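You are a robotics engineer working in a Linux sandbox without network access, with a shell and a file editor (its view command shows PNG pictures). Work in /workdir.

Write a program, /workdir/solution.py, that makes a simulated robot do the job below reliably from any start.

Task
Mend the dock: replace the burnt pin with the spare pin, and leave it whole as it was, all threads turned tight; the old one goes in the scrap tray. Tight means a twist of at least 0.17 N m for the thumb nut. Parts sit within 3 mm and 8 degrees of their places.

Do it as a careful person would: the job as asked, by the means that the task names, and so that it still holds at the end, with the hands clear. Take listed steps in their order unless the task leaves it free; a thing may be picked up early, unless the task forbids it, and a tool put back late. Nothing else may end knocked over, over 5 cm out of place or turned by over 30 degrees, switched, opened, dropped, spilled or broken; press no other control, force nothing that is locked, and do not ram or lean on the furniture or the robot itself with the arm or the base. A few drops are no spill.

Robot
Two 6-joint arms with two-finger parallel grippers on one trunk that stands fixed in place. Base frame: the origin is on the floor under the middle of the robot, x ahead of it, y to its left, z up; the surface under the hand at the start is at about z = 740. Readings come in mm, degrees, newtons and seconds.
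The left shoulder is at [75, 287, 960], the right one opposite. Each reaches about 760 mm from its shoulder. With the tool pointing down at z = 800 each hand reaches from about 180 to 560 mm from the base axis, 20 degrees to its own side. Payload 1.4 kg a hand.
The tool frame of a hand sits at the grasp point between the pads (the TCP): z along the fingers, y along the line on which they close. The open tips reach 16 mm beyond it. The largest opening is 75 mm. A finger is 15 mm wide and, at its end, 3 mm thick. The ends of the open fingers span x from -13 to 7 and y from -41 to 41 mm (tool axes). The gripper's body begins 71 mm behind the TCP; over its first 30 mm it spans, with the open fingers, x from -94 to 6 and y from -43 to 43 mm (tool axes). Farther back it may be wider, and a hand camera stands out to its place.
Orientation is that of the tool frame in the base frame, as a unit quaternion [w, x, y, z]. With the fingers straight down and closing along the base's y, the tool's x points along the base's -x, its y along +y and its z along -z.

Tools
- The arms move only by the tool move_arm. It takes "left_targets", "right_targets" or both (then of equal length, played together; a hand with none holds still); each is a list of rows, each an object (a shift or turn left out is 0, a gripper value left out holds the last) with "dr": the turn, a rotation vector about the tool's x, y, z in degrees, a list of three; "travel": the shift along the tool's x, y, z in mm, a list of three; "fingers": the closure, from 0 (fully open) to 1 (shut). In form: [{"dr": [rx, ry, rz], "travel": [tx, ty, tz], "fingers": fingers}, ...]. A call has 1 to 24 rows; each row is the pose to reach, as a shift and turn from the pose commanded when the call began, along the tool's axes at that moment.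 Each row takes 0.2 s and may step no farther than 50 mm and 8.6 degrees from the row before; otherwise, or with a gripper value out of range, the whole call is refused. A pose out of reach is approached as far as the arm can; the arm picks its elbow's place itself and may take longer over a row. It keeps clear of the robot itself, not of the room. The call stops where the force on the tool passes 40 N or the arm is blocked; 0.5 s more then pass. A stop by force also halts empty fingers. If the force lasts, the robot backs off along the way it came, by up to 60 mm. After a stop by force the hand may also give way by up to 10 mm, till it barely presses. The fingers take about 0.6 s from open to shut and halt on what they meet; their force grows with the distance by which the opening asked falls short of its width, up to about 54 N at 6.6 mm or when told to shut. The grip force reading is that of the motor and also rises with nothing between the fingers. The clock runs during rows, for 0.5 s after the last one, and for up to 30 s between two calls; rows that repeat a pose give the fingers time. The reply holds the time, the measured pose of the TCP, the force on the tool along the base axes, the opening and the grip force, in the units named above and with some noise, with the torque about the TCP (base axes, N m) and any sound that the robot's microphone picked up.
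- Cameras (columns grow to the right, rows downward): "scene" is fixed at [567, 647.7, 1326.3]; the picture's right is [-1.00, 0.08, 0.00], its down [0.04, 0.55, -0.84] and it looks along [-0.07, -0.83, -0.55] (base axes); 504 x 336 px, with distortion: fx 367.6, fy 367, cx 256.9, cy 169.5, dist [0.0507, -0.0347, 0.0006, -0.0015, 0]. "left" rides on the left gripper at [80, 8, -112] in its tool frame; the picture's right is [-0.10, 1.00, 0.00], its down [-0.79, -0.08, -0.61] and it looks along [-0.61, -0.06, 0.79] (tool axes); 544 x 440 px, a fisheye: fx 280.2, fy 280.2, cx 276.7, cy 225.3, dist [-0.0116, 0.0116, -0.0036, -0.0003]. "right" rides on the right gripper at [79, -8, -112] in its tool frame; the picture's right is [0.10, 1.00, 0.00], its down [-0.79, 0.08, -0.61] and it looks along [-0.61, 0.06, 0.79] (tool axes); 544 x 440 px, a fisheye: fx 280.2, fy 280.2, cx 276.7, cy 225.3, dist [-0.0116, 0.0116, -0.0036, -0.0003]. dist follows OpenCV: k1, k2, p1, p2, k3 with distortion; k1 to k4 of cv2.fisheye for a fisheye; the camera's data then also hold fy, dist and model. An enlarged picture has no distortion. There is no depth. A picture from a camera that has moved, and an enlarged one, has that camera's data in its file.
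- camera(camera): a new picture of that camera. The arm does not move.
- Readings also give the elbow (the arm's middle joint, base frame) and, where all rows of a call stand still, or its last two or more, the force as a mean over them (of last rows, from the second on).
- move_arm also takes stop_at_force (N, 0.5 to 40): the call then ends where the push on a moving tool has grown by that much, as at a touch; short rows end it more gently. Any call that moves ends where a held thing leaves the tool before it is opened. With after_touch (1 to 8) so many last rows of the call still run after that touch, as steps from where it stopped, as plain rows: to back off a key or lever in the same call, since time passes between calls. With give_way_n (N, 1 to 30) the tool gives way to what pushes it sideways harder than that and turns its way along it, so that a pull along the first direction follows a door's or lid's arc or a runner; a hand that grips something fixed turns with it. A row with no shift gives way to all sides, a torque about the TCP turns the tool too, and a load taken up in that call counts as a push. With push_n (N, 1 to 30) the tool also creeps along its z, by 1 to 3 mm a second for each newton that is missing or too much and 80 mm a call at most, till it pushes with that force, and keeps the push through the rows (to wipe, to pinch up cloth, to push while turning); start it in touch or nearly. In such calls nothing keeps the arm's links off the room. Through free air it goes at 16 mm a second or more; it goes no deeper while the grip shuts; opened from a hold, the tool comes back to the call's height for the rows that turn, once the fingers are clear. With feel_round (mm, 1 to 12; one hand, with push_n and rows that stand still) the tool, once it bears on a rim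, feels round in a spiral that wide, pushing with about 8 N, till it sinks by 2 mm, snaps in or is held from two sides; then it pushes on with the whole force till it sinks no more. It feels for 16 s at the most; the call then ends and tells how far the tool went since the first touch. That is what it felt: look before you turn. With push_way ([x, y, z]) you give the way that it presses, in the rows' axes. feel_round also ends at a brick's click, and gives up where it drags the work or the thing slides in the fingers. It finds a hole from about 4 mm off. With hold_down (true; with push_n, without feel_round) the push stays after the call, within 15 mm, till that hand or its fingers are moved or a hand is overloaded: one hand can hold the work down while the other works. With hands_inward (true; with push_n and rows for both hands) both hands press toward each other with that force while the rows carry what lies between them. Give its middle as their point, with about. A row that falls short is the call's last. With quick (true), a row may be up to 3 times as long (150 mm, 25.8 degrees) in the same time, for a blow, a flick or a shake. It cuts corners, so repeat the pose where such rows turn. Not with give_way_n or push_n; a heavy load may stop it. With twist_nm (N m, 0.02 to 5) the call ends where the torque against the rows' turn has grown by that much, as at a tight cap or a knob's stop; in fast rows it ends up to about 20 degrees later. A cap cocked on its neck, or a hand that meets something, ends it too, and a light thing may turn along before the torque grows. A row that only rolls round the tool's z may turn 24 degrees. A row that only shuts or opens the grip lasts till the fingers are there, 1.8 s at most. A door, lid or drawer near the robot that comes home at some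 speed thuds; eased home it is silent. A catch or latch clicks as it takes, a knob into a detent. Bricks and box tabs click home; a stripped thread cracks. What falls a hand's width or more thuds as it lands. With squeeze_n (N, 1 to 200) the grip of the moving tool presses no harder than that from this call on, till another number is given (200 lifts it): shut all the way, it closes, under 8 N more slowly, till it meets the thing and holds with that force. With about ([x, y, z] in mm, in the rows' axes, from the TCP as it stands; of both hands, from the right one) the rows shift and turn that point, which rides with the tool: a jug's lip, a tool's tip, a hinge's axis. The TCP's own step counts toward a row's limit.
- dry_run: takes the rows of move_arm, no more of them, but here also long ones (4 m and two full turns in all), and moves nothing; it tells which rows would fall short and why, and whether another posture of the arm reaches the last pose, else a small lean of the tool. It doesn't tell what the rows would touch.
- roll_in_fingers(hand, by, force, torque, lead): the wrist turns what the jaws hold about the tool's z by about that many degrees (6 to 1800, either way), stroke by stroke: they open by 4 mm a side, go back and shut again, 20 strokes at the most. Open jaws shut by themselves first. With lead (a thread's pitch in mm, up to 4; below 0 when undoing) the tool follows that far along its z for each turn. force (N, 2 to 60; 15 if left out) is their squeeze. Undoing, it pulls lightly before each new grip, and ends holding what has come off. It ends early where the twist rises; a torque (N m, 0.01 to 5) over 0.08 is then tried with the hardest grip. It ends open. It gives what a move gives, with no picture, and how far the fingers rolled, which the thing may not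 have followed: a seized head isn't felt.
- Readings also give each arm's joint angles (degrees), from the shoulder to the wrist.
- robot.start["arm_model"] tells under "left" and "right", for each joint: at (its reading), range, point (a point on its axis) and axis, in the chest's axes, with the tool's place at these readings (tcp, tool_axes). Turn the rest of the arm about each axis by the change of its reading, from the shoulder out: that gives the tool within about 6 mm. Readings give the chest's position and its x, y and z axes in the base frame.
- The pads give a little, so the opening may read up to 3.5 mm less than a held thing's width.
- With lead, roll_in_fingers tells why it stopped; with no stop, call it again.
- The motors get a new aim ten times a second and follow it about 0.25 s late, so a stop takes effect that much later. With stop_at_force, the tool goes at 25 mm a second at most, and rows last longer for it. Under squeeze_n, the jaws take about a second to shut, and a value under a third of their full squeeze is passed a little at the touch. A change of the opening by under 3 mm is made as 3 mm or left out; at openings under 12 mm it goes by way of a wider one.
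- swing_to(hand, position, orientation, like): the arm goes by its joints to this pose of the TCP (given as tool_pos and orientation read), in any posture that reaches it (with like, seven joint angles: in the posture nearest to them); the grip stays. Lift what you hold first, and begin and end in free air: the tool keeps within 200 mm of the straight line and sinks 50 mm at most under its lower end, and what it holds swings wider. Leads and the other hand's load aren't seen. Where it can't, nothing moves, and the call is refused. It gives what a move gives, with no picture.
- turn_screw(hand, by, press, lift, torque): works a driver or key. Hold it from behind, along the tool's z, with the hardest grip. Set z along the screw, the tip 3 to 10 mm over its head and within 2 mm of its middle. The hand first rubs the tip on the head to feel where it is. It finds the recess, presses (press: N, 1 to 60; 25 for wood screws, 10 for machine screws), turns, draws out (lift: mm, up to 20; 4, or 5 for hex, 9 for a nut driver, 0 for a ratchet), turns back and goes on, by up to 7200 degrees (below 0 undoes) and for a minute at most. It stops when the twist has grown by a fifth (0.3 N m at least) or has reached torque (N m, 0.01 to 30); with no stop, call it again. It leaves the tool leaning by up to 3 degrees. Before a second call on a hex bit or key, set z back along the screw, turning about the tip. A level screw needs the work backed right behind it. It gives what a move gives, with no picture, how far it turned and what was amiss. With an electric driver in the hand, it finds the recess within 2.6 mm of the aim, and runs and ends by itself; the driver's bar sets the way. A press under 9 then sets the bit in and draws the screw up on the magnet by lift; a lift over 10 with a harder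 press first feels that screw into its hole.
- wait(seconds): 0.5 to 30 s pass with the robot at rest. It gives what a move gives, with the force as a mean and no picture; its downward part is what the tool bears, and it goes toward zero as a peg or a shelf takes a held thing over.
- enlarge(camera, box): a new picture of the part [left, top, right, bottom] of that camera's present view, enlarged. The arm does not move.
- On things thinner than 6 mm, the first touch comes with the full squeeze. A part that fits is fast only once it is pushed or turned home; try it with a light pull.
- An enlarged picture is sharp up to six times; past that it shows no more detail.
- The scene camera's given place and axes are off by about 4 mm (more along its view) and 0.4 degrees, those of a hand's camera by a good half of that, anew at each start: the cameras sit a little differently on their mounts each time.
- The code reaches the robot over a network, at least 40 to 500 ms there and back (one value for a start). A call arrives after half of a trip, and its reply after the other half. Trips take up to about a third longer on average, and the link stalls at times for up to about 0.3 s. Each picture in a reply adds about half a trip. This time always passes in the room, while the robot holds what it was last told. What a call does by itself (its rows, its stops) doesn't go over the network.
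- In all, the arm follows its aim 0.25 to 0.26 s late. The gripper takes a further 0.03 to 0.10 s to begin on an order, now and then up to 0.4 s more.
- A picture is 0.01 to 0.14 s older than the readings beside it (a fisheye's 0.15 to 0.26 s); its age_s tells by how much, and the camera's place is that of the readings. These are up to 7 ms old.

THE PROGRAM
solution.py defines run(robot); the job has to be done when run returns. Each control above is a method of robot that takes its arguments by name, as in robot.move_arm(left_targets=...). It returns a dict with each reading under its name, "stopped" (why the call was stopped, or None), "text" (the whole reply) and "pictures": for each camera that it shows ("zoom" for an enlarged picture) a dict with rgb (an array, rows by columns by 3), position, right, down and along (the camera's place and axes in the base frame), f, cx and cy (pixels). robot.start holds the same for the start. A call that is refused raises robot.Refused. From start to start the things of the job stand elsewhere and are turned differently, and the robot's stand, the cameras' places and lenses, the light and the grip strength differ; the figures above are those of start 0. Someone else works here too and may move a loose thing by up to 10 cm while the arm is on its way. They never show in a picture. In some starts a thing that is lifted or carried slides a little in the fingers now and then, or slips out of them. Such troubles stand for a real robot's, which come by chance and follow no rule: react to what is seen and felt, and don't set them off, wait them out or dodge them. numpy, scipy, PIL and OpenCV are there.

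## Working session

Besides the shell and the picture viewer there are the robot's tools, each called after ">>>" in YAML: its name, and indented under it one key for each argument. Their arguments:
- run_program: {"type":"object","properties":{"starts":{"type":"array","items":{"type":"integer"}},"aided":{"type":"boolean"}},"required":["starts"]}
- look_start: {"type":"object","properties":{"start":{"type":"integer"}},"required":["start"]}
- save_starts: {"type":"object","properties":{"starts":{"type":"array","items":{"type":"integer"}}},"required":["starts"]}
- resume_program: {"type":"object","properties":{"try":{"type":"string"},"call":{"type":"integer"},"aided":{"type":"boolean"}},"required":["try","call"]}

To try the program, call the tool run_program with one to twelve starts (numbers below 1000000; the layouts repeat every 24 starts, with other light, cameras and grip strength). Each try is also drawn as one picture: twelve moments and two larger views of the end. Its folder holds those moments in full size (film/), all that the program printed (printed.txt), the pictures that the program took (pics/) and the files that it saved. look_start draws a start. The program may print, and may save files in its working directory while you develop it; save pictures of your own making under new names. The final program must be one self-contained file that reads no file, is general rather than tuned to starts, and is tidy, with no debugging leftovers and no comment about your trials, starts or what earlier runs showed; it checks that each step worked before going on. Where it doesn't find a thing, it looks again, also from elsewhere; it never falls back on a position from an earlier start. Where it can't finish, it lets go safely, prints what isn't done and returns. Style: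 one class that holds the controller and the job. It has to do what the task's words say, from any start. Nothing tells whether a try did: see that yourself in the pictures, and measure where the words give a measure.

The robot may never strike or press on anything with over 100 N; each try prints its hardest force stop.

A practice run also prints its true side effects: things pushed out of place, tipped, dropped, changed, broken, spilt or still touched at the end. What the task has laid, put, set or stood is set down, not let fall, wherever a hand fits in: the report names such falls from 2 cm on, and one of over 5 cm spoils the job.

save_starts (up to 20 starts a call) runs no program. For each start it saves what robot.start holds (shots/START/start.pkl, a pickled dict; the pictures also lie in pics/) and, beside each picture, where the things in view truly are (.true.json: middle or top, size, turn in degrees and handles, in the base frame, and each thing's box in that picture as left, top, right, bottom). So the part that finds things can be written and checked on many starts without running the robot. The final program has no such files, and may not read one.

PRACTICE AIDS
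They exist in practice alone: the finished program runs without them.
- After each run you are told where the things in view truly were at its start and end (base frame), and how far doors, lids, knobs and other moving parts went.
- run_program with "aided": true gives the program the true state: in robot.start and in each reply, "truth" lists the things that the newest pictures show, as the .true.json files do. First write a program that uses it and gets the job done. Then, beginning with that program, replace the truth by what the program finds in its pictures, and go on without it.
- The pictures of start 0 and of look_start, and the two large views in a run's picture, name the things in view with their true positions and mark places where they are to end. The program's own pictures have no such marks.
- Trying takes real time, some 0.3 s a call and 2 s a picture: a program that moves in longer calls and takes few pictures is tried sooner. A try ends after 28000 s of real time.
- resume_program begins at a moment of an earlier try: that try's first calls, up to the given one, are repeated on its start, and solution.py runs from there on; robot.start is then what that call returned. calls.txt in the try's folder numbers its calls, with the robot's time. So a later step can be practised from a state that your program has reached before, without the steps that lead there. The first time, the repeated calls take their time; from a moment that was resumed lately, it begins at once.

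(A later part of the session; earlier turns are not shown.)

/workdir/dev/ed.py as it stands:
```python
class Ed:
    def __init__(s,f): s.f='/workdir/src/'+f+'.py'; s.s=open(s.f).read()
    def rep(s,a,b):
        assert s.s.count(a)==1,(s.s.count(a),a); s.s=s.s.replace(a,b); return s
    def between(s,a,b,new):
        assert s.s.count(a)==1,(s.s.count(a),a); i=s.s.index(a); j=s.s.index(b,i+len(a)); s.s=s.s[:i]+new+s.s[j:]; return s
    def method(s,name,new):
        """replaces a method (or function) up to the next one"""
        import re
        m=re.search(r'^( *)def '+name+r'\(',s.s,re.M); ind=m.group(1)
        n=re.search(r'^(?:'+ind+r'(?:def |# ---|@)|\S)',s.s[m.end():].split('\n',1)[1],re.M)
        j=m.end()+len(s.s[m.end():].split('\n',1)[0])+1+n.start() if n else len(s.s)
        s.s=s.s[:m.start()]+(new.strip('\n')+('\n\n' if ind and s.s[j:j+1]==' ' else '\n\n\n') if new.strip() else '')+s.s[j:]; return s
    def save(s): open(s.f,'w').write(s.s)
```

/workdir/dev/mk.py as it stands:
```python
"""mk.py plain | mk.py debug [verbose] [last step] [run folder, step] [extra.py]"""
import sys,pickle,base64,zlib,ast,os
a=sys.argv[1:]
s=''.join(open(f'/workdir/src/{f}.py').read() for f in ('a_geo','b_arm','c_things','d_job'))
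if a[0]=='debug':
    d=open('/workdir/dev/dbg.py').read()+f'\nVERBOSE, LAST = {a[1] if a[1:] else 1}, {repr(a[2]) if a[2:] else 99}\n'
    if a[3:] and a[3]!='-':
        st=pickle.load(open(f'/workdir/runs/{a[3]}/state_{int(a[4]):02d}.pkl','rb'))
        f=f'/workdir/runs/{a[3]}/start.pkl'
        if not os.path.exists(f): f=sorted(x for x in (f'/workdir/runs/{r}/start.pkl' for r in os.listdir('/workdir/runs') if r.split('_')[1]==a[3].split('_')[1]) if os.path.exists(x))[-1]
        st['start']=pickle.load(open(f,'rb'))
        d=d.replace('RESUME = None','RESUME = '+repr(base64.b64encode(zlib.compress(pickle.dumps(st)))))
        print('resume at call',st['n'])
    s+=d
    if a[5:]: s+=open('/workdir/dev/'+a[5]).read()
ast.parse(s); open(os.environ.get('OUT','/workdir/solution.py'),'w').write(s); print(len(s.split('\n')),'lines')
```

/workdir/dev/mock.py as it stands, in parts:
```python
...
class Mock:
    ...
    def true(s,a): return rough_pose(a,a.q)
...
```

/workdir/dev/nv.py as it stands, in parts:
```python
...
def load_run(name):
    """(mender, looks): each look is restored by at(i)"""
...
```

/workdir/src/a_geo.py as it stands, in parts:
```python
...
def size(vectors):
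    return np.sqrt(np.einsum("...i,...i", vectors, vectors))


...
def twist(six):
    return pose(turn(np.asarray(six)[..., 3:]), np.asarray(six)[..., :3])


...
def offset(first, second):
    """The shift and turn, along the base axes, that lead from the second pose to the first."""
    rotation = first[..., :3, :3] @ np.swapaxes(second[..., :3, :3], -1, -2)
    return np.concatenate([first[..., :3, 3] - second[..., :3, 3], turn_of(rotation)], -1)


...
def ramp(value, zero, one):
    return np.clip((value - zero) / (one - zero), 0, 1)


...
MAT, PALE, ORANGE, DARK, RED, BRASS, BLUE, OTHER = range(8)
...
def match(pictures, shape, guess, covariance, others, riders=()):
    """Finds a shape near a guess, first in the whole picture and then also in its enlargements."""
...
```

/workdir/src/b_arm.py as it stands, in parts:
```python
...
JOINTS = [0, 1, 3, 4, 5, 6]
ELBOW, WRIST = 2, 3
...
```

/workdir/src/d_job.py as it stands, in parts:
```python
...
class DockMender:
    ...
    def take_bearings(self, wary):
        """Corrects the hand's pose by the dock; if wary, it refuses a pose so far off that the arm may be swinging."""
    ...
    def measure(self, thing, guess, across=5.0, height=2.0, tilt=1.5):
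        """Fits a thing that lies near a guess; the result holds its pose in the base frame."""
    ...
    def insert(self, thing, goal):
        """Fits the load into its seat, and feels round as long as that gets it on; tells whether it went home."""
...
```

View /tmp/a.png

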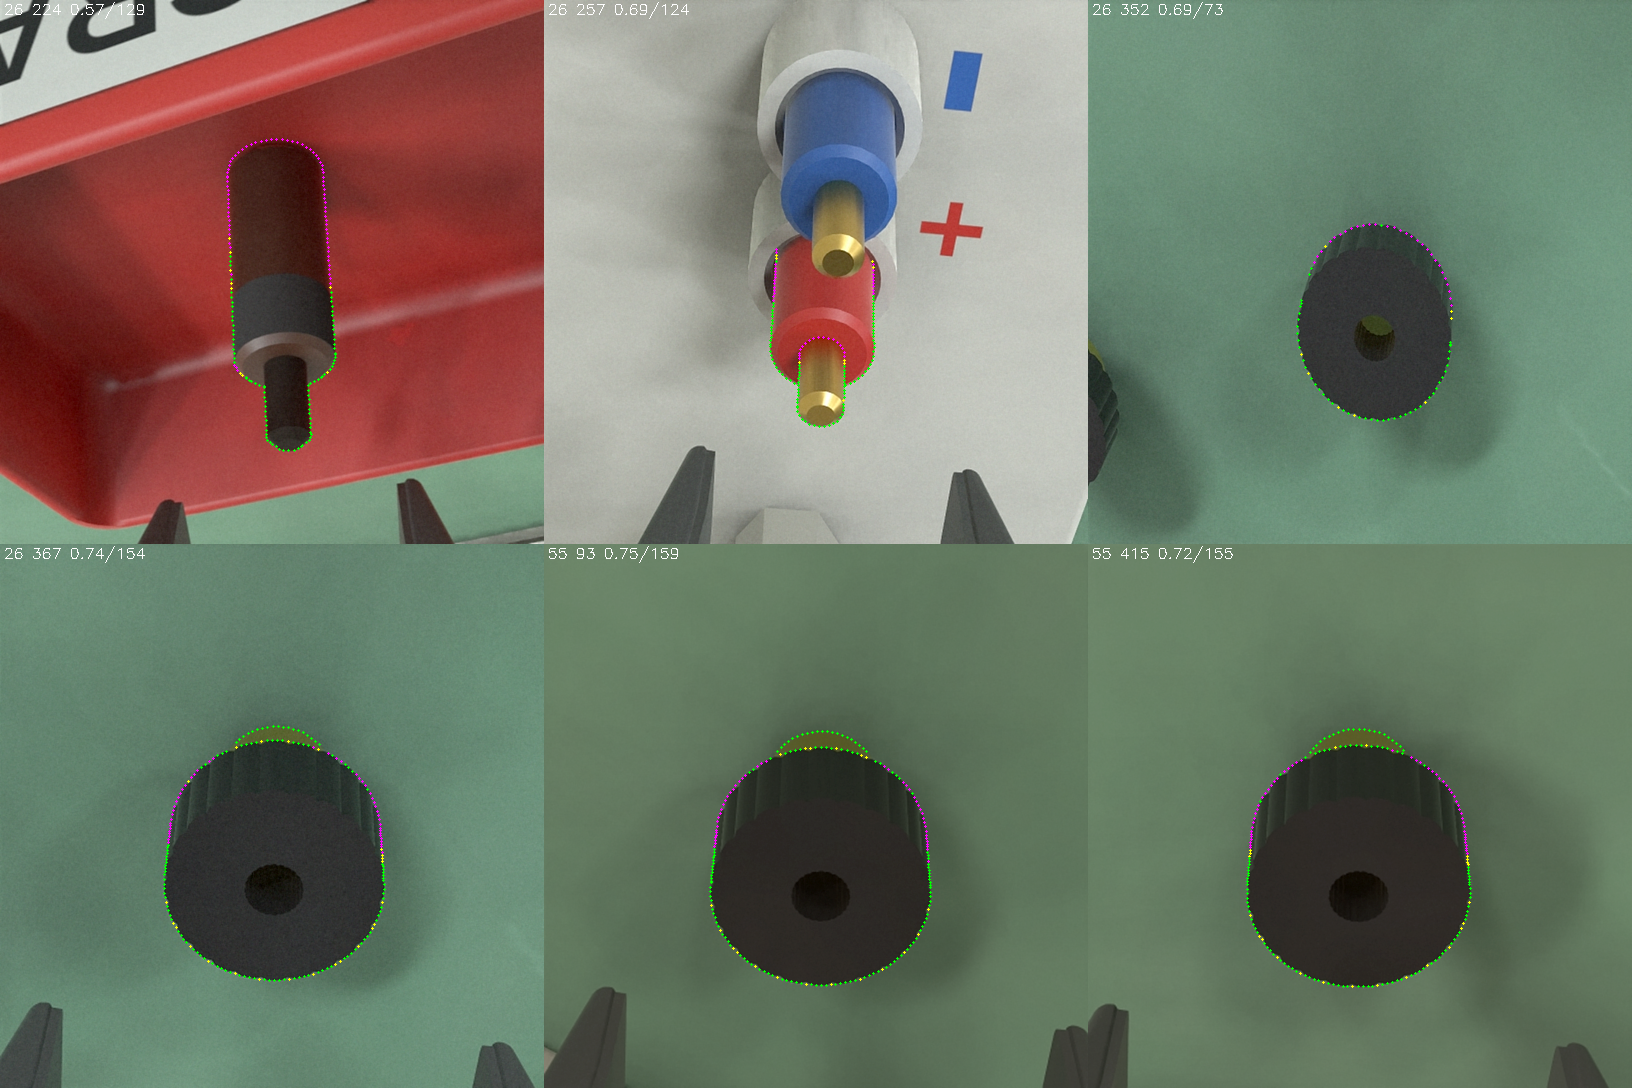

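```bash
cd /workdir/dev; cat > /tmp/e.py <<'E'
import sys; sys.path.insert(0,'/workdir/dev')
from ed import Ed
e=Ed('d_job')
e.rep("""        like[JOINTS[ELBOW]] = float(arm.home[ELBOW])
        self.reading = self.robot.swing_to(hand=arm.name, position=goal[:3, 3].tolist(), like=like,
                                           orientation=np.roll(Rotation.from_matrix(goal[:3, :3]).as_quat(), 1).tolist())
""","""        like[JOINTS[ELBOW]] = float(arm.home[ELBOW])
        quaternion = np.roll(Rotation.from_matrix(goal[:3, :3]).as_quat(), 1).tolist()
        self.reading = self.robot.swing_to(hand=arm.name, position=list(goal[:3, 3]), orientation=quaternion, like=like)
""").save()
E
python3 /tmp/e.py; sed -i 's/position=list(goal\[:3, 3\]), orientation=quaternion, like=like)/position=goal[:3, 3].tolist(), orientation=quaternion,\n                                           like=like)/' ../src/d_job.py; grep -n -A12 "def refold" ../src/d_job.py
cat > u7.py <<'E'
from nv import *
import nv,sys,re
def soft(p,lo,hi,k):
    b=cv2.GaussianBlur(p.rgb,(0,0),.7).mean(2)/p.tint[2]
    q=Record(**vars(p)); q.colours=p.colours.copy(); q.colours[DARK]=np.maximum(q.colours[DARK],k*ramp(b,lo,hi)); return q
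for name in sys.argv[1:]:
  m,L,at=load_run(name); m.say=lambda *a:None
  for line in open(f'/workdir/runs/{name}/printed.txt'):
    g=re.match(r' *(\d+) .* measure (first thumb nut|second thumb nut|burnt pin|ring) (\S+) \[(.*?)\]',line)
    if not g: continue
    n=int(g[1]); l=at(n); P=m.pictures
    m.pictures=P=[P[0],P[n-l['n']]] if n>l['n'] else P[:1]; m.take_bearings(False)
    t=[t for t in m.things if t.name==g[2]][0]
    m.held=None; out=[]; G=m.dock@twist([float(x) for x in g[4].split()])
    for a in ((1,0,0),(.62,.5,.45),(.55,.42,.45)):
        m.pictures=[soft(p,*a) for p in P]
        r=m.measure(t,G); out.append('%.2f %4.1f'%(r.share,size(offset(r.pose,G)[:3])))
    print(name[-2:],n,g[2][:5],g[3],'->',' | '.join(out),flush=True)
E
export OMP_NUM_THREADS=1; python3 u7.py 020_start26 >/tmp/o1 & python3 u7.py 020_start55 020_start32 > /tmp/o2; wait; cat /tmp/o1 /tmp/o2 | sort -k4,4 | paste - - 
```

```text
142:    def refold(self):
143-        """Swings an overstretched arm a little way back, into the posture with the elbow up."""
144-        arm, like = self.arm, list(self.reading[self.arm.name + "_joint angles"])
145-        goal = read_pose(self.reading, arm.name) @ shift(z=-45)
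146-        goal[:3, 3] += 20 * unit(arm.points[1] - goal[:3, 3])
147-        like[JOINTS[ELBOW]] = float(arm.home[ELBOW])
148-        quaternion = np.roll(Rotation.from_matrix(goal[:3, :3]).as_quat(), 1).tolist()
149-        self.reading = self.robot.swing_to(hand=arm.name, position=goal[:3, 3].tolist(), orientation=quaternion,
150-                                           like=like)
151-        arm.command, arm.lead = goal, np.zeros(6)
152-        self.check_load()
153-
154-    def rest_pose(self, arm):
26 345 first 0.00/0 -> 0.00  0.0 | 0.00  0.0 | 0.00  0.0	26 359 first 0.00/0 -> 0.10  3.7 | 0.10  5.5 | 0.07  6.1
55 333 first 0.00/0 -> 0.00  0.0 | 0.00  0.0 | 0.00  0.0	26 359 first 0.05/3 -> 0.00  0.0 | 0.30  3.5 | 0.15  1.3
26 359 first 0.06/3 -> 0.00  0.0 | 0.28  2.4 | 0.14  2.0	26 347 first 0.10/8 -> 0.10  0.5 | 0.12  1.3 | 0.15  0.3
26 347 first 0.12/10 -> 0.12  1.9 | 0.17  1.7 | 0.15  1.7	26 348 first 0.12/9 -> 0.12  0.7 | 0.15  0.8 | 0.12  0.7
26 348 first 0.16/11 -> 0.15  0.1 | 0.22  0.2 | 0.16  0.1	26 348 first 0.16/16 -> 0.23  1.7 | 0.24  5.3 | 0.25  3.2
26 358 first 0.16/20 -> 0.18  5.7 | 0.23  3.5 | 0.18  5.7	26 358 first 0.19/26 -> 0.27  7.3 | 0.27  7.0 | 0.30  6.9
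26 352 first 0.19/33 -> 0.27  2.2 | 0.37  2.9 | 0.36  3.0	26 353 first 0.22/12 -> 0.25  0.8 | 0.25  0.8 | 0.25  0.8
26 358 first 0.23/26 -> 0.28  3.9 | 0.32  4.0 | 0.28  3.9	26 353 first 0.24/15 -> 0.24  0.6 | 0.24  0.6 | 0.24  0.6
55 334 first 0.24/42 -> 0.44  3.2 | 0.58  3.6 | 0.45  3.3	55 334 first 0.25/44 -> 0.38  2.5 | 0.54  3.5 | 0.53  4.3
26 358 first 0.26/27 -> 0.27  3.6 | 0.24  2.2 | 0.38  2.2	26 352 first 0.28/46 -> 0.38  1.0 | 0.34  4.9 | 0.33  4.2
26 352 first 0.28/47 -> 0.36  0.7 | 0.38  0.2 | 0.38  0.7	26 357 first 0.28/50 -> 0.31  0.5 | 0.42  0.5 | 0.40  0.6
26 363 first 0.29/44 -> 0.41  3.4 | 0.46  3.6 | 0.46  3.5	26 352 first 0.29/48 -> 0.35  2.6 | 0.38  1.8 | 0.35  2.6
26 357 first 0.29/48 -> 0.35  0.6 | 0.48  0.4 | 0.47  0.4	26 357 first 0.29/52 -> 0.31  1.3 | 0.39  3.2 | 0.37  1.5
26 346 first 0.29/57 -> 0.39  0.4 | 0.43  0.5 | 0.39  0.4	26 357 first 0.30/49 -> 0.37  1.5 | 0.45  1.8 | 0.44  1.8
55 334 first 0.30/52 -> 0.40  1.0 | 0.52  1.4 | 0.52  1.6	26 363 first 0.30/53 -> 0.40  4.0 | 0.43  2.7 | 0.44  2.7
55 334 first 0.30/81 -> 0.39  0.4 | 0.39  0.4 | 0.39  0.4	26 358 first 0.31/34 -> 0.28  1.3 | 0.26  5.3 | 0.25  1.5
26 352 first 0.31/51 -> 0.36  1.2 | 0.36  0.7 | 0.39  1.0	26 357 first 0.31/51 -> 0.37  1.4 | 0.48  2.0 | 0.45  1.3
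26 346 first 0.31/60 -> 0.39  2.4 | 0.41  2.3 | 0.41  2.3	26 346 first 0.31/61 -> 0.42  0.7 | 0.43  0.7 | 0.44  0.7
26 346 first 0.31/62 -> 0.42  0.2 | 0.44  0.4 | 0.42  0.2	55 334 first 0.31/82 -> 0.37  0.2 | 0.42  7.9 | 0.38  4.5
26 363 first 0.32/46 -> 0.37  2.5 | 0.48  2.3 | 0.47  2.3	26 363 first 0.32/55 -> 0.37  2.6 | 0.41  2.4 | 0.41  2.3
26 346 first 0.32/63 -> 0.38  0.5 | 0.42  1.9 | 0.42  1.6	26 358 first 0.33/37 -> 0.24  2.5 | 0.23  3.4 | 0.24  2.5
26 363 first 0.33/57 -> 0.42  2.3 | 0.43  1.8 | 0.42  1.8	26 357 first 0.35/59 -> 0.36  0.7 | 0.37  0.6 | 0.37  0.6
32 263 burnt 0.55/126 -> 0.57  0.1 | 0.97  2.5 | 0.97  2.5	26 224 burnt 0.56/128 -> 0.57  0.5 | 0.93  1.4 | 0.92  1.4
55 224 burnt 0.57/132 -> 0.58  0.1 | 0.99  2.8 | 0.99  2.8	26 346 first 0.58/78 -> 0.66  0.1 | 0.91  0.1 | 0.81  0.1
26 352 first 0.62/66 -> 0.69  0.1 | 0.96  0.8 | 0.88  0.8	55 415 secon 0.63/137 -> 0.72  0.1 | 0.98  0.1 | 0.91  0.1
26 367 first 0.64/134 -> 0.74  0.1 | 0.99  0.1 | 0.96  0.1	55 150 secon 0.65/138 -> 0.75  0.1 | 0.94  0.1 | 0.89  0.1
55 93 first 0.66/140 -> 0.75  0.0 | 0.99  0.1 | 0.98  0.1	55 338 first 0.66/144 -> 0.78  0.1 | 0.99  0.1 | 0.97  0.1
26 439 secon 0.68/154 -> 0.78  0.1 | 0.97  0.2 | 0.97  0.1	32 549 secon 0.68/163 -> 0.77  0.2 | 0.98  0.1 | 0.98  0.1
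26 144 secon 0.70/155 -> 0.85  0.0 | 0.99  0.1 | 0.98  0.1	26 86 first 0.71/161 -> 0.79  0.1 | 0.95  0.1 | 0.90  0.1
32 480 first 0.71/162 -> 0.82  0.2 | 0.98  0.2 | 0.95  0.2	26 334 first 0.73/164 -> 0.82  0.1 | 0.98  0.1 | 0.98  0.1
32 87 first 0.73/171 -> 0.83  0.2 | 0.99  0.2 | 0.95  0.2	55 446 secon 0.76/150 -> 0.90  0.0 | 0.97  0.0 | 0.92  0.0
26 195 burnt 0.77/104 -> 0.79  0.1 | 0.79  0.1 | 0.79  0.1	55 486 secon 0.77/140 -> 0.85  0.0 | 0.85  0.0 | 0.85  0.0
55 334 first 0.77/161 -> 0.85  0.3 | 0.98  0.3 | 0.97  0.3	26 465 secon 0.78/165 -> 0.91  0.1 | 0.98  0.1 | 0.96  0.1
26 435 first 0.79/139 -> 0.90  0.1 | 0.94  0.1 | 0.93  0.1	26 363 first 0.80/103 -> 0.81  0.1 | 0.97  0.0 | 0.96  0.0
32 240 burnt 0.80/111 -> 0.80  0.2 | 0.80  0.2 | 0.80  0.2	55 131 secon 0.80/150 -> 0.95  0.1 | 0.95  0.1 | 0.94  0.1
26 124 secon 0.80/166 -> 0.91  0.1 | 0.97  0.1 | 0.97  0.1	55 300 ring 0.80/329 -> 0.80  0.2 | 0.91  0.2 | 0.90  0.2
55 411 first 0.80/86 -> 0.89  0.2 | 0.89  0.2 | 0.89  0.2	32 165 secon 0.81/185 -> 0.90  0.0 | 0.98  0.0 | 0.97  0.0
32 188 secon 0.81/207 -> 0.91  0.1 | 0.98  0.1 | 0.98  0.2	26 167 ring 0.81/342 -> 0.81  0.1 | 0.93  0.1 | 0.92  0.1
55 70 first 0.82/103 -> 0.89  0.1 | 0.89  0.1 | 0.89  0.1	55 173 ring 0.82/319 -> 0.82  0.1 | 0.94  0.1 | 0.92  0.1
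32 67 first 0.83/126 -> 0.95  0.2 | 0.95  0.2 | 0.95  0.2	55 74 first 0.83/129 -> 0.95  0.0 | 0.95  0.0 | 0.95  0.0
55 369 first 0.84/146 -> 0.97  0.1 | 0.97  0.1 | 0.97  0.1	26 300 ring 0.84/359 -> 0.85  2.5 | 0.96  2.5 | 0.96  2.5
32 63 first 0.85/100 -> 0.97  0.1 | 0.97  0.1 | 0.97  0.1	26 67 first 0.85/141 -> 0.97  0.0 | 0.97  0.0 | 0.97  0.0
55 127 secon 0.85/163 -> 0.96  0.1 | 0.96  0.1 | 0.96  0.1	32 586 secon 0.85/186 -> 0.95  0.1 | 0.96  0.1 | 0.96  0.1
32 429 ring 0.85/302 -> 0.85  0.3 | 0.95  0.3 | 0.94  0.3	26 395 first 0.86/110 -> 0.97  0.1 | 0.97  0.1 | 0.97  0.1
26 506 secon 0.86/144 -> 0.97  0.0 | 0.97  0.0 | 0.97  0.0	32 545 first 0.86/70 -> 0.96  0.2 | 0.96  0.2 | 0.96  0.2
26 63 first 0.87/103 -> 0.97  0.1 | 0.97  0.1 | 0.97  0.1	32 505 first 0.87/119 -> 0.98  0.2 | 0.98  0.2 | 0.98  0.2
32 169 secon 0.87/153 -> 0.98  0.1 | 0.98  0.1 | 0.98  0.1	32 104 secon 0.87/170 -> 0.94  0.3 | 0.94  0.3 | 0.94  0.3
32 100 secon 0.88/100 -> 0.97  0.4 | 0.97  0.4 | 0.97  0.4	26 120 secon 0.90/157 -> 0.98  0.1 | 0.98  0.0 | 0.98  0.1
55 200 burnt 0.91/113 -> 0.92  0.2 | 0.92  0.2 | 0.92  0.2	32 211 ring 0.92/338 -> 0.92  0.1 | 0.97  0.1 | 0.96  0.1
32 476 ring 0.95/300 -> 0.95  0.2 | 0.95  0.2 | 0.95  0.2	32 192 ring 0.95/324 -> 0.95  0.0 | 0.95  0.0 | 0.95  0.0
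55 329 ring 0.95/325 -> 0.94  0.0 | 0.94  0.0 | 0.94  0.0	55 154 ring 0.95/342 -> 0.95  0.1 | 0.95  0.1 | 0.95  0.1
26 148 ring 0.96/386 -> 0.96  0.1 | 0.96  0.1 | 0.96  0.1	26 330 ring 0.97/384 -> 0.97  0.1 | 0.97  0.1 | 0.97  0.1
```

```bash
cd /workdir/dev; cat > /tmp/e.py <<'E'
import sys; sys.path.insert(0,'/workdir/dev')
from ed import Ed
e=Ed('a_geo')
e.rep("""    colours = np.stack([
""","""    dim = np.maximum(ramp(bright, 0.33, 0.25) * ramp(warm, 0.45, 0.3), 0.45 * ramp(bright, 0.58, 0.45))
    colours = np.stack([
""")
e.rep("np.maximum(np.maximum(grey, brown) * ramp(bright, 0.85, 0.6), ramp(bright, 0.33, 0.25) * ramp(warm, 0.45, 0.3)),","np.maximum(np.maximum(grey, brown) * ramp(bright, 0.85, 0.6), dim),")
e.save()
E
python3 /tmp/e.py; export OMP_NUM_THREADS=1; python3 - <<'E'
import json,glob
for s in range(12):
    f=glob.glob(f'/workdir/shots/{s}/pics/*scene*.true.json')
    if not f: continue
    d=json.load(open(f[0])); d=d if isinstance(d,list) else d.get('things',d)
    print(s,[(t['name'][:12],[round(x) for x in t.get('middle',t.get('top'))]) for t in d if any(k in t['name'] for k in ('spare','bridge','tray'))])
E
(python3 mock.py 550 -50 430 -250 > /tmp/m1.txt 2>&1 &  python3 mock.py 550 -250 450 -50 > /tmp/m2.txt 2>&1; wait); for f in /tmp/m1.txt /tmp/m2.txt; do grep "plan\|strokes\|TRUE\|anew\|MOCK\|Stopped\|Error\|END" $f | cut -c1-170; done
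```

```text
  29    45   29 r strokes right 22 [-50.1  89.9]
  75   147   42 r plan first thumb nut right final cost 0.9 w24 from p[ -4.2 -74.3 108.6] h30 l22 to p[-118.4   -1.2   32.6] h30 l22 tilt 0 0.7s
  99   172   51 r strokes left 40 [-89.2  30.8]
 150   351   67 l plan second thumb nut left final cost 1.2 w24 from p[ -4.2  76.2 108.4] h-45 l30 to p[-117.7  -53.8   32.4] h-60 l30 tilt 0 1.3s
 173   375   76 l plan ring right final cost 2.2 w7 from p[-45.6  20.9  88.6] h60 l22 to p[-219.2  122.5   24.6] h60 l22 tilt 0 2.0s
 198   408   84 r plan bridge right final cost 4.6 w48 from p[ 0.2 -6.8 72.3] h-270 l37 to p[ -36.2 -246.4   18.3] h-270 l37 tilt 0 0.8s
MOCK collision -1.1 [ 513.9 -296.4  755.3]
 222   436   92 r plan burnt pin left final cost 3.1 w14 from p[-3.4  6.  58.3] h-60 l38 to p[ 53.3 300.1  40.2] h0 l38 tilt 0 1.4s
 247   470   99 l plan spare pin left final cost 2.8 w14 from p[-123.8 -191.5   36.8] h-62 l45 to p[-2.   7.4 57.7] h-75 l44 tilt 0 2.0s
 279   503  108 l plan bridge right final cost 4.2 w48 from p[ -36.2 -291.5   18.3] h-270 l37 to p[ -0.  -51.9  72.4] h-270 l37 tilt 0 0.6s
 315   543  121 r plan ring right final cost 0.1 w7 from p[-219.4  122.5   25.2] h60 l22 to p[-45.7  20.9  88.6] h60 l22 tilt 0 1.6s
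 348   575  132 r plan first thumb nut right final cost 0.1 w24 from p[-118.3   -1.2   32.5] h30 l22 to p[ -4.1 -74.4 108.6] h30 l22 tilt 0 2.0s
 378   604  145 r strokes right 22 [-50.  90.]
 424   712  156 r plan second thumb nut right final cost 1.2 w24 from p[-116.2  -64.7   32.4] h75 l30 to p[ -5.1  69.1 108.4] h30 l30 tilt 0 1.2s
 454   745  169 r strokes left 40 [-89.2  30.8]
 510   938  185 l END
  TRUE first thumb nut [  0.1 -72.   70.    0.    0.    0. ] -0.08542175984877315
  TRUE second thumb nut [ 0.1 72.  70.   0.   0.   0. ] -0.0937965745442582
  TRUE ring [-0.1  0.  64.   0.  -0.  -0. ] 
  TRUE bridge [-0.   0.1 54.  -0.  -0.   0. ] 
  TRUE burnt pin [ 60.2 300.    4.    0.1   0.   60. ] 
  TRUE blue pin [  0. -23.  22.   0.   0.   0.] 
  TRUE spare pin [ -0.1   0.1  22.   -0.2  -0.1 -12.4] 
  TRUE scrap tray [ 60. 300.   0.   0.   0.   0.] 
  31    44   21 r strokes right 11 [-113.  107.]
  65   118   33 r plan first thumb nut right final cost 0.9 w24 from p[ -3.5 -71.9 108.4] h1 l15 to p[-119.4   21.3   32.5] h1 l15 tilt 0 0.8s
  88   142   41 r strokes right 11 [-86. 114.]
 124   219   52 r plan second thumb nut right final cost 1.0 w24 from p[ -3.3  71.1 108.5] h16 l15 to p[-118.5   79.5   32.5] h31 l15 tilt 0 0.8s
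 148   245   64 r plan ring right final cost 1.5 w7 from p[-26.9 -42.1  88.1] h-30 l7 to p[-164.3 -180.7   24.1] h-29 l7 tilt 0 1.6s
 171   272   75 r plan bridge right final cost 3.3 w48 from p[ 0.1 -3.5 73. ] h-269 l15 to p[-194.3  198.4   19. ] h-269 l15 tilt 0 2.1s
MOCK collision -1.2 [355.5 -52.1 755.9]
 195   301  106 r plan burnt pin right DETOUR cost 3.3 w14 from p[ 0.  -3.6 59. ] h-269 l15 to p[-57.7 158.9  37. ] h31 l15 tilt 0 24.5s
 218   327  117 r plan burnt pin left final cost 1.8 w14 from p[-58.7 165.   37. ] h-44 l30 to p[ 39.2 300.   40.9] h1 l30 tilt 0 3.6s
 242   359  125 l plan spare pin right final cost 1.8 w14 from p[-102.2  201.1   33.5] h33 l15 to p[ 0.  -3.7 59. ] h-269 l16 tilt 0 2.1s
 275   398  136 r plan bridge right final cost 1.9 w48 from p[-194.2  184.7   18.8] h-269 l7 to p[ -0.  -17.3  72.6] h-269 l7 tilt 0 1.2s
 310   432  146 r plan ring right final cost 0.2 w7 from p[-164.1 -180.8   24.7] h-29 l7 to p[-27.  -42.2  88.1] h-29 l7 tilt 0 1.5s
 343   465  159 r plan first thumb nut right final cost 0.1 w24 from p[-119.4   20.2   32.5] h15 l15 to p[ -3.6 -72.  108.5] h1 l15 tilt 0 1.2s
 373   495  170 r strokes right 11 [-113.  107.]
 410   578  180 r plan second thumb nut right final cost 0.1 w24 from p[-118.8   80.4   32.4] h15 l15 to p[ -3.4  71.1 108.5] h16 l15 tilt 0 1.2s
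 440   608  192 r strokes right 11 [-76.1 103.9]
 483   703  202 r END
  TRUE first thumb nut [  0.  -71.9  70.    0.    0.    0. ] -0.09292085124587864
  TRUE second thumb nut [-0.1 71.9 70.   0.   0.   0. ] -0.09198345946168512
  TRUE ring [ 0.1  0.1 64.  -0.  -0.  -0.1] 
  TRUE bridge [ 0.3 -0.  54.  -0.  -0.1  0. ] 
  TRUE burnt pin [ 45.5 299.6   4.    0.2   0.  -15. ] 
  TRUE blue pin [  0. -23.  22.   0.   0.   0.] 
  TRUE spare pin [-0.  -0.1 22.   0.1 -0.  57.7] 
  TRUE scrap tray [ 60. 300.   0.   0.   0.   0.] Traceback (most recent call last):
  File "<stdin>", line 6, in <module>
TypeError: 'NoneType' object is not iterable
```

```bash
cd /workdir/dev; python3 - <<'E'
import json,glob
for s in range(24):
    f=glob.glob(f'/workdir/shots/{s}/pics/*scene*.true.json')
    if not f: continue
    d=json.load(open(f[0])); d=d if isinstance(d,list) else d.get('things',d)
    if s==0: print(d[:2], [t['name'] for t in d])
    print(s,[(t['name'][:10],[round(x) for x in [v for k,v in t.items() if k.startswith(('middle','top'))][0]][:2]) for t in d if any(k in t['name'] for k in ('spare','bridge','tray'))])
E
```

```text
[{'name': 'spare pin', 'centre': [400.0, -263.0, 762.0], 'size': [14.0, 14.0, 44.0], 'yaw': 66.0, 'tilt': 0, 'foot_top_z': [740.0, 784.0], 'box': [288, 149, 294, 163]}, {'name': 'insulating bridge', 'centre': [500.0, -150.0, 799.0], 'size': [172.0, 48.0, 10.0], 'yaw': -90.0, 'tilt': 0, 'foot_top_z': [794.0, 804.0], 'box': [250, 149, 273, 188]}] ['spare pin', 'insulating bridge', 'dock ring', 'thumb nut', 'thumb nut', 'dock scrap', 'spares board', 'scrap tray']Traceback (most recent call last):
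  File "<stdin>", line 7, in <module>
IndexError: list index out of range
```

```bash
cd /workdir/dev; python3 - <<'E'
import json,glob
for s in range(24):
    f=glob.glob(f'/workdir/shots/{s}/pics/*scene*.true.json')
    if not f: continue
    d=json.load(open(f[0]))
    print(s,[(t['name'][:10],t['centre'][:2],t['yaw']) for t in d if any(k in t['name'] for k in ('spare','bridge','tray'))])
E
```

```text
Traceback (most recent call last):
  File "<stdin>", line 6, in <module>
  File "<stdin>", line 6, in <genexpr>
TypeError: string indices must be integers, not 'str'
```

```bash
cd /workdir/dev; python3 - <<'E'
import json,glob
for s in range(24):
    f=glob.glob(f'/workdir/shots/{s}/pics/*scene*.true.json')
    if not f: continue
    d=json.load(open(f[0])); d=d if isinstance(d,list) else d['things']
    print(s,[(t['name'][:10],t['centre'][:2],t['yaw']) for t in d if any(k in t['name'] for k in ('spare','bridge','tray'))])
E
```

```text
0 [('spare pin', [400.0, -263.0], 66.0), ('insulating', [500.0, -150.0], -90.0), ('spares boa', [540.0, -350.0], -90.0), ('scrap tray', [560.0, 150.0], -90.0)]
1 [('spare pin', [610.0, -138.0], 161.0), ('insulating', [500.0, -100.0], -90.0), ('scrap tray', [560.0, 200.0], -90.0), ('spares boa', [540.0, -300.0], -90.0)]
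2 [('spare pin', [476.0, -332.0], 45.0), ('insulating', [500.0, -150.0], -90.0), ('spares boa', [540.0, -350.0], -90.0), ('scrap tray', [560.0, 150.0], -90.0)]
3 [('spare pin', [627.0, -136.0], 33.0), ('insulating', [500.0, -150.0], -90.0), ('scrap tray', [560.0, 150.0], -90.0), ('spares boa', [540.0, -350.0], -90.0)]
4 [('spare pin', [572.0, -157.0], -40.0), ('insulating', [500.0, -100.0], -90.0), ('spares boa', [540.0, -300.0], -90.0), ('scrap tray', [560.0, 200.0], -90.0)]
5 [('spare pin', [392.0, -189.0], -45.0), ('insulating', [500.0, -150.0], -90.0), ('scrap tray', [560.0, 150.0], -90.0), ('spares boa', [540.0, -350.0], -90.0)]
6 [('spare pin', [362.0, -212.0], -6.0), ('insulating', [500.0, -200.0], -90.0), ('scrap tray', [560.0, 100.0], -90.0), ('spares boa', [540.0, -400.0], -90.0)]
7 [('spare pin', [601.0, -380.0], 129.0), ('insulating', [500.0, -250.0], -90.0), ('scrap tray', [560.0, 50.0], -90.0), ('spares boa', [572.0, -407.0], -89.0)]
8 [('spare pin', [414.0, -224.0], 175.0), ('insulating', [500.0, -50.0], -90.0), ('scrap tray', [560.0, 250.0], -90.0), ('spares boa', [540.0, -250.0], -90.0)]
9 [('spare pin', [458.0, -272.0], 112.0), ('insulating', [550.0, -250.0], -90.0), ('scrap tray', [610.0, 50.0], -90.0), ('spares boa', [590.0, -450.0], -90.0)]
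10 [('spare pin', [576.0, -341.0], 45.0), ('insulating', [500.0, -200.0], -90.0), ('spares boa', [540.0, -400.0], -90.0), ('scrap tray', [560.0, 100.0], -90.0)]
11 [('spare pin', [351.0, -240.0], -164.0), ('insulating', [500.0, -150.0], -90.0), ('spares boa', [540.0, -350.0], -90.0), ('scrap tray', [560.0, 150.0], -90.0)]
```

```bash
cd /workdir/dev; export OMP_NUM_THREADS=1; (python3 mock.py 500 -50 414 -224 > /tmp/m1.txt 2>&1 &  python3 mock.py 550 -150 650 -150 > /tmp/m2.txt 2>&1; wait); for f in /tmp/m1.txt /tmp/m2.txt; do grep "plan\|strokes\|anew\|MOCK\|Stopped\|Error\|END" $f | cut -c1-170; done; python3 mk.py debug 1; cp -r ../src src_021
```

```text
  29    44   23 r strokes right 11 [-88. 132.]
  63   118   31 r plan first thumb nut right final cost 0.7 w24 from p[ -3.1 -73.8 108.5] h30 l15 to p[-106.    -1.5   32.5] h60 l15 tilt 0 1.0s
  87   142   40 r strokes left 28 [-112.   48.]
 130   278   52 l plan second thumb nut left final cost 0.9 w24 from p[ -4.1  74.4 108.5] h-30 l22 to p[-107.8   63.9   32.6] h-30 l22 tilt 0 1.2s
 153   302   61 l plan ring left final cost 1.5 w7 from p[-45.7 -20.9  88.6] h-60 l22 to p[-210.7 -118.8   24.6] h-60 l22 tilt 0 1.6s
 177   328   69 l plan bridge right final cost 3.3 w48 from p[ 0.  -4.8 73.1] h-270 l22 to p[-183.2  117.5   19.1] h-270 l22 tilt 0 1.2s
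MOCK collision -1.1 [316.9  67.2 756.1]
 201   361   77 r plan burnt pin left final cost 2.3 w14 from p[-1.5  5.7 58.9] h-75 l30 to p[ 54.2 300.1  40.7] h1 l30 tilt 0 2.2s
 226   395   85 l plan spare pin right final cost 1.9 w14 from p[ -88.6 -179.    34. ] h26 l15 to p[-0.  -3.5 59. ] h-270 l15 tilt 0 1.9s
 259   433   93 r plan bridge right final cost 1.9 w48 from p[-182.8   88.5   18.8] h-270 l15 to p[  0.  -33.6  73. ] h-270 l15 tilt 0 0.8s
 294   467  101 r plan ring right final cost 0.7 w7 from p[-203.   -65.    24.8] h45 l15 to p[-37.9  32.8  88.5] h45 l15 tilt 0 0.9s
 327   502  112 r plan first thumb nut right final cost 0.0 w24 from p[-106.    -1.5   32.5] h60 l15 to p[ -3.1 -73.8 108.5] h30 l15 tilt 0 1.3s
 357   531  124 r strokes right 11 [-87.9 132.1]
 392   611  133 r plan second thumb nut right final cost 0.4 w24 from p[-107.2   58.3   32.6] h45 l22 to p[ -4.1  69.6 108.6] h30 l22 tilt 0 1.0s
 422   640  145 r strokes left 22 [-102.   38.]
 472   765  154 l END
  31    44   24 r strokes right 11 [-101.1  118.9]
  65   118   34 r plan first thumb nut right final cost 0.8 w24 from p[ -3.6 -72.  108.5] h1 l15 to p[-118.2   -0.3   32.5] h31 l15 tilt 0 1.4s
  89   144   43 r strokes right 34 [-45.4  94.6]
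 135   297   55 r plan second thumb nut right final cost 1.2 w24 from p[ -4.1  69.6 108.6] h31 l22 to p[-118.5   79.1   32.6] h31 l22 tilt 0 0.7s
 159   323   64 r plan ring right final cost 1.7 w7 from p[-26.9 -42.1  88.1] h-29 l7 to p[-143.9 -220.7   24.1] h-29 l7 tilt 0 1.5s
 183   351   73 r plan bridge right final cost 3.2 w48 from p[ 0.2 -5.8 72.9] h-269 l30 to p[-73.1 215.2  18.9] h-269 l30 tilt 0 1.2s
MOCK collision -1.3 [477.   65.2 755.6]
 206   378   81 r plan burnt pin left final cost 4.2 w14 from p[-4.3  7.4 56.5] h-59 l52 to p[ 51.9 302.4  38.4] h-14 l52 tilt 0 2.0s
 230   412   88 l plan spare pin right final cost 2.8 w14 from p[92.5 -1.7 37.2] h10 l37 to p[-0.  -6.8 58.4] h-269 l37 tilt 0 0.7s
 263   451   97 r plan bridge right final cost 2.2 w48 from p[-73.1 186.2  19.3] h-269 l22 to p[ -0.  -34.7  73.1] h-269 l22 tilt 0 0.6s
 298   485  107 r plan ring right final cost 0.2 w7 from p[-143.7 -220.7   24.6] h-29 l7 to p[-27.  -42.2  88.1] h-29 l7 tilt 0 1.0s
 331   518  119 r plan first thumb nut right final cost 0.0 w24 from p[-118.5    0.6   32.4] h16 l15 to p[ -3.5 -72.  108.5] h1 l15 tilt 0 0.8s
 361   548  129 r strokes right 11 [-101.1  118.9]
 397   629  138 r plan second thumb nut right final cost 0.2 w24 from p[-118.5   79.1   32.6] h31 l22 to p[ -4.1  69.6 108.6] h31 l22 tilt 0 0.7s
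 427   660  149 r strokes right 34 [-45.4  94.6]
 475   820  161 r END
1842 lines
```

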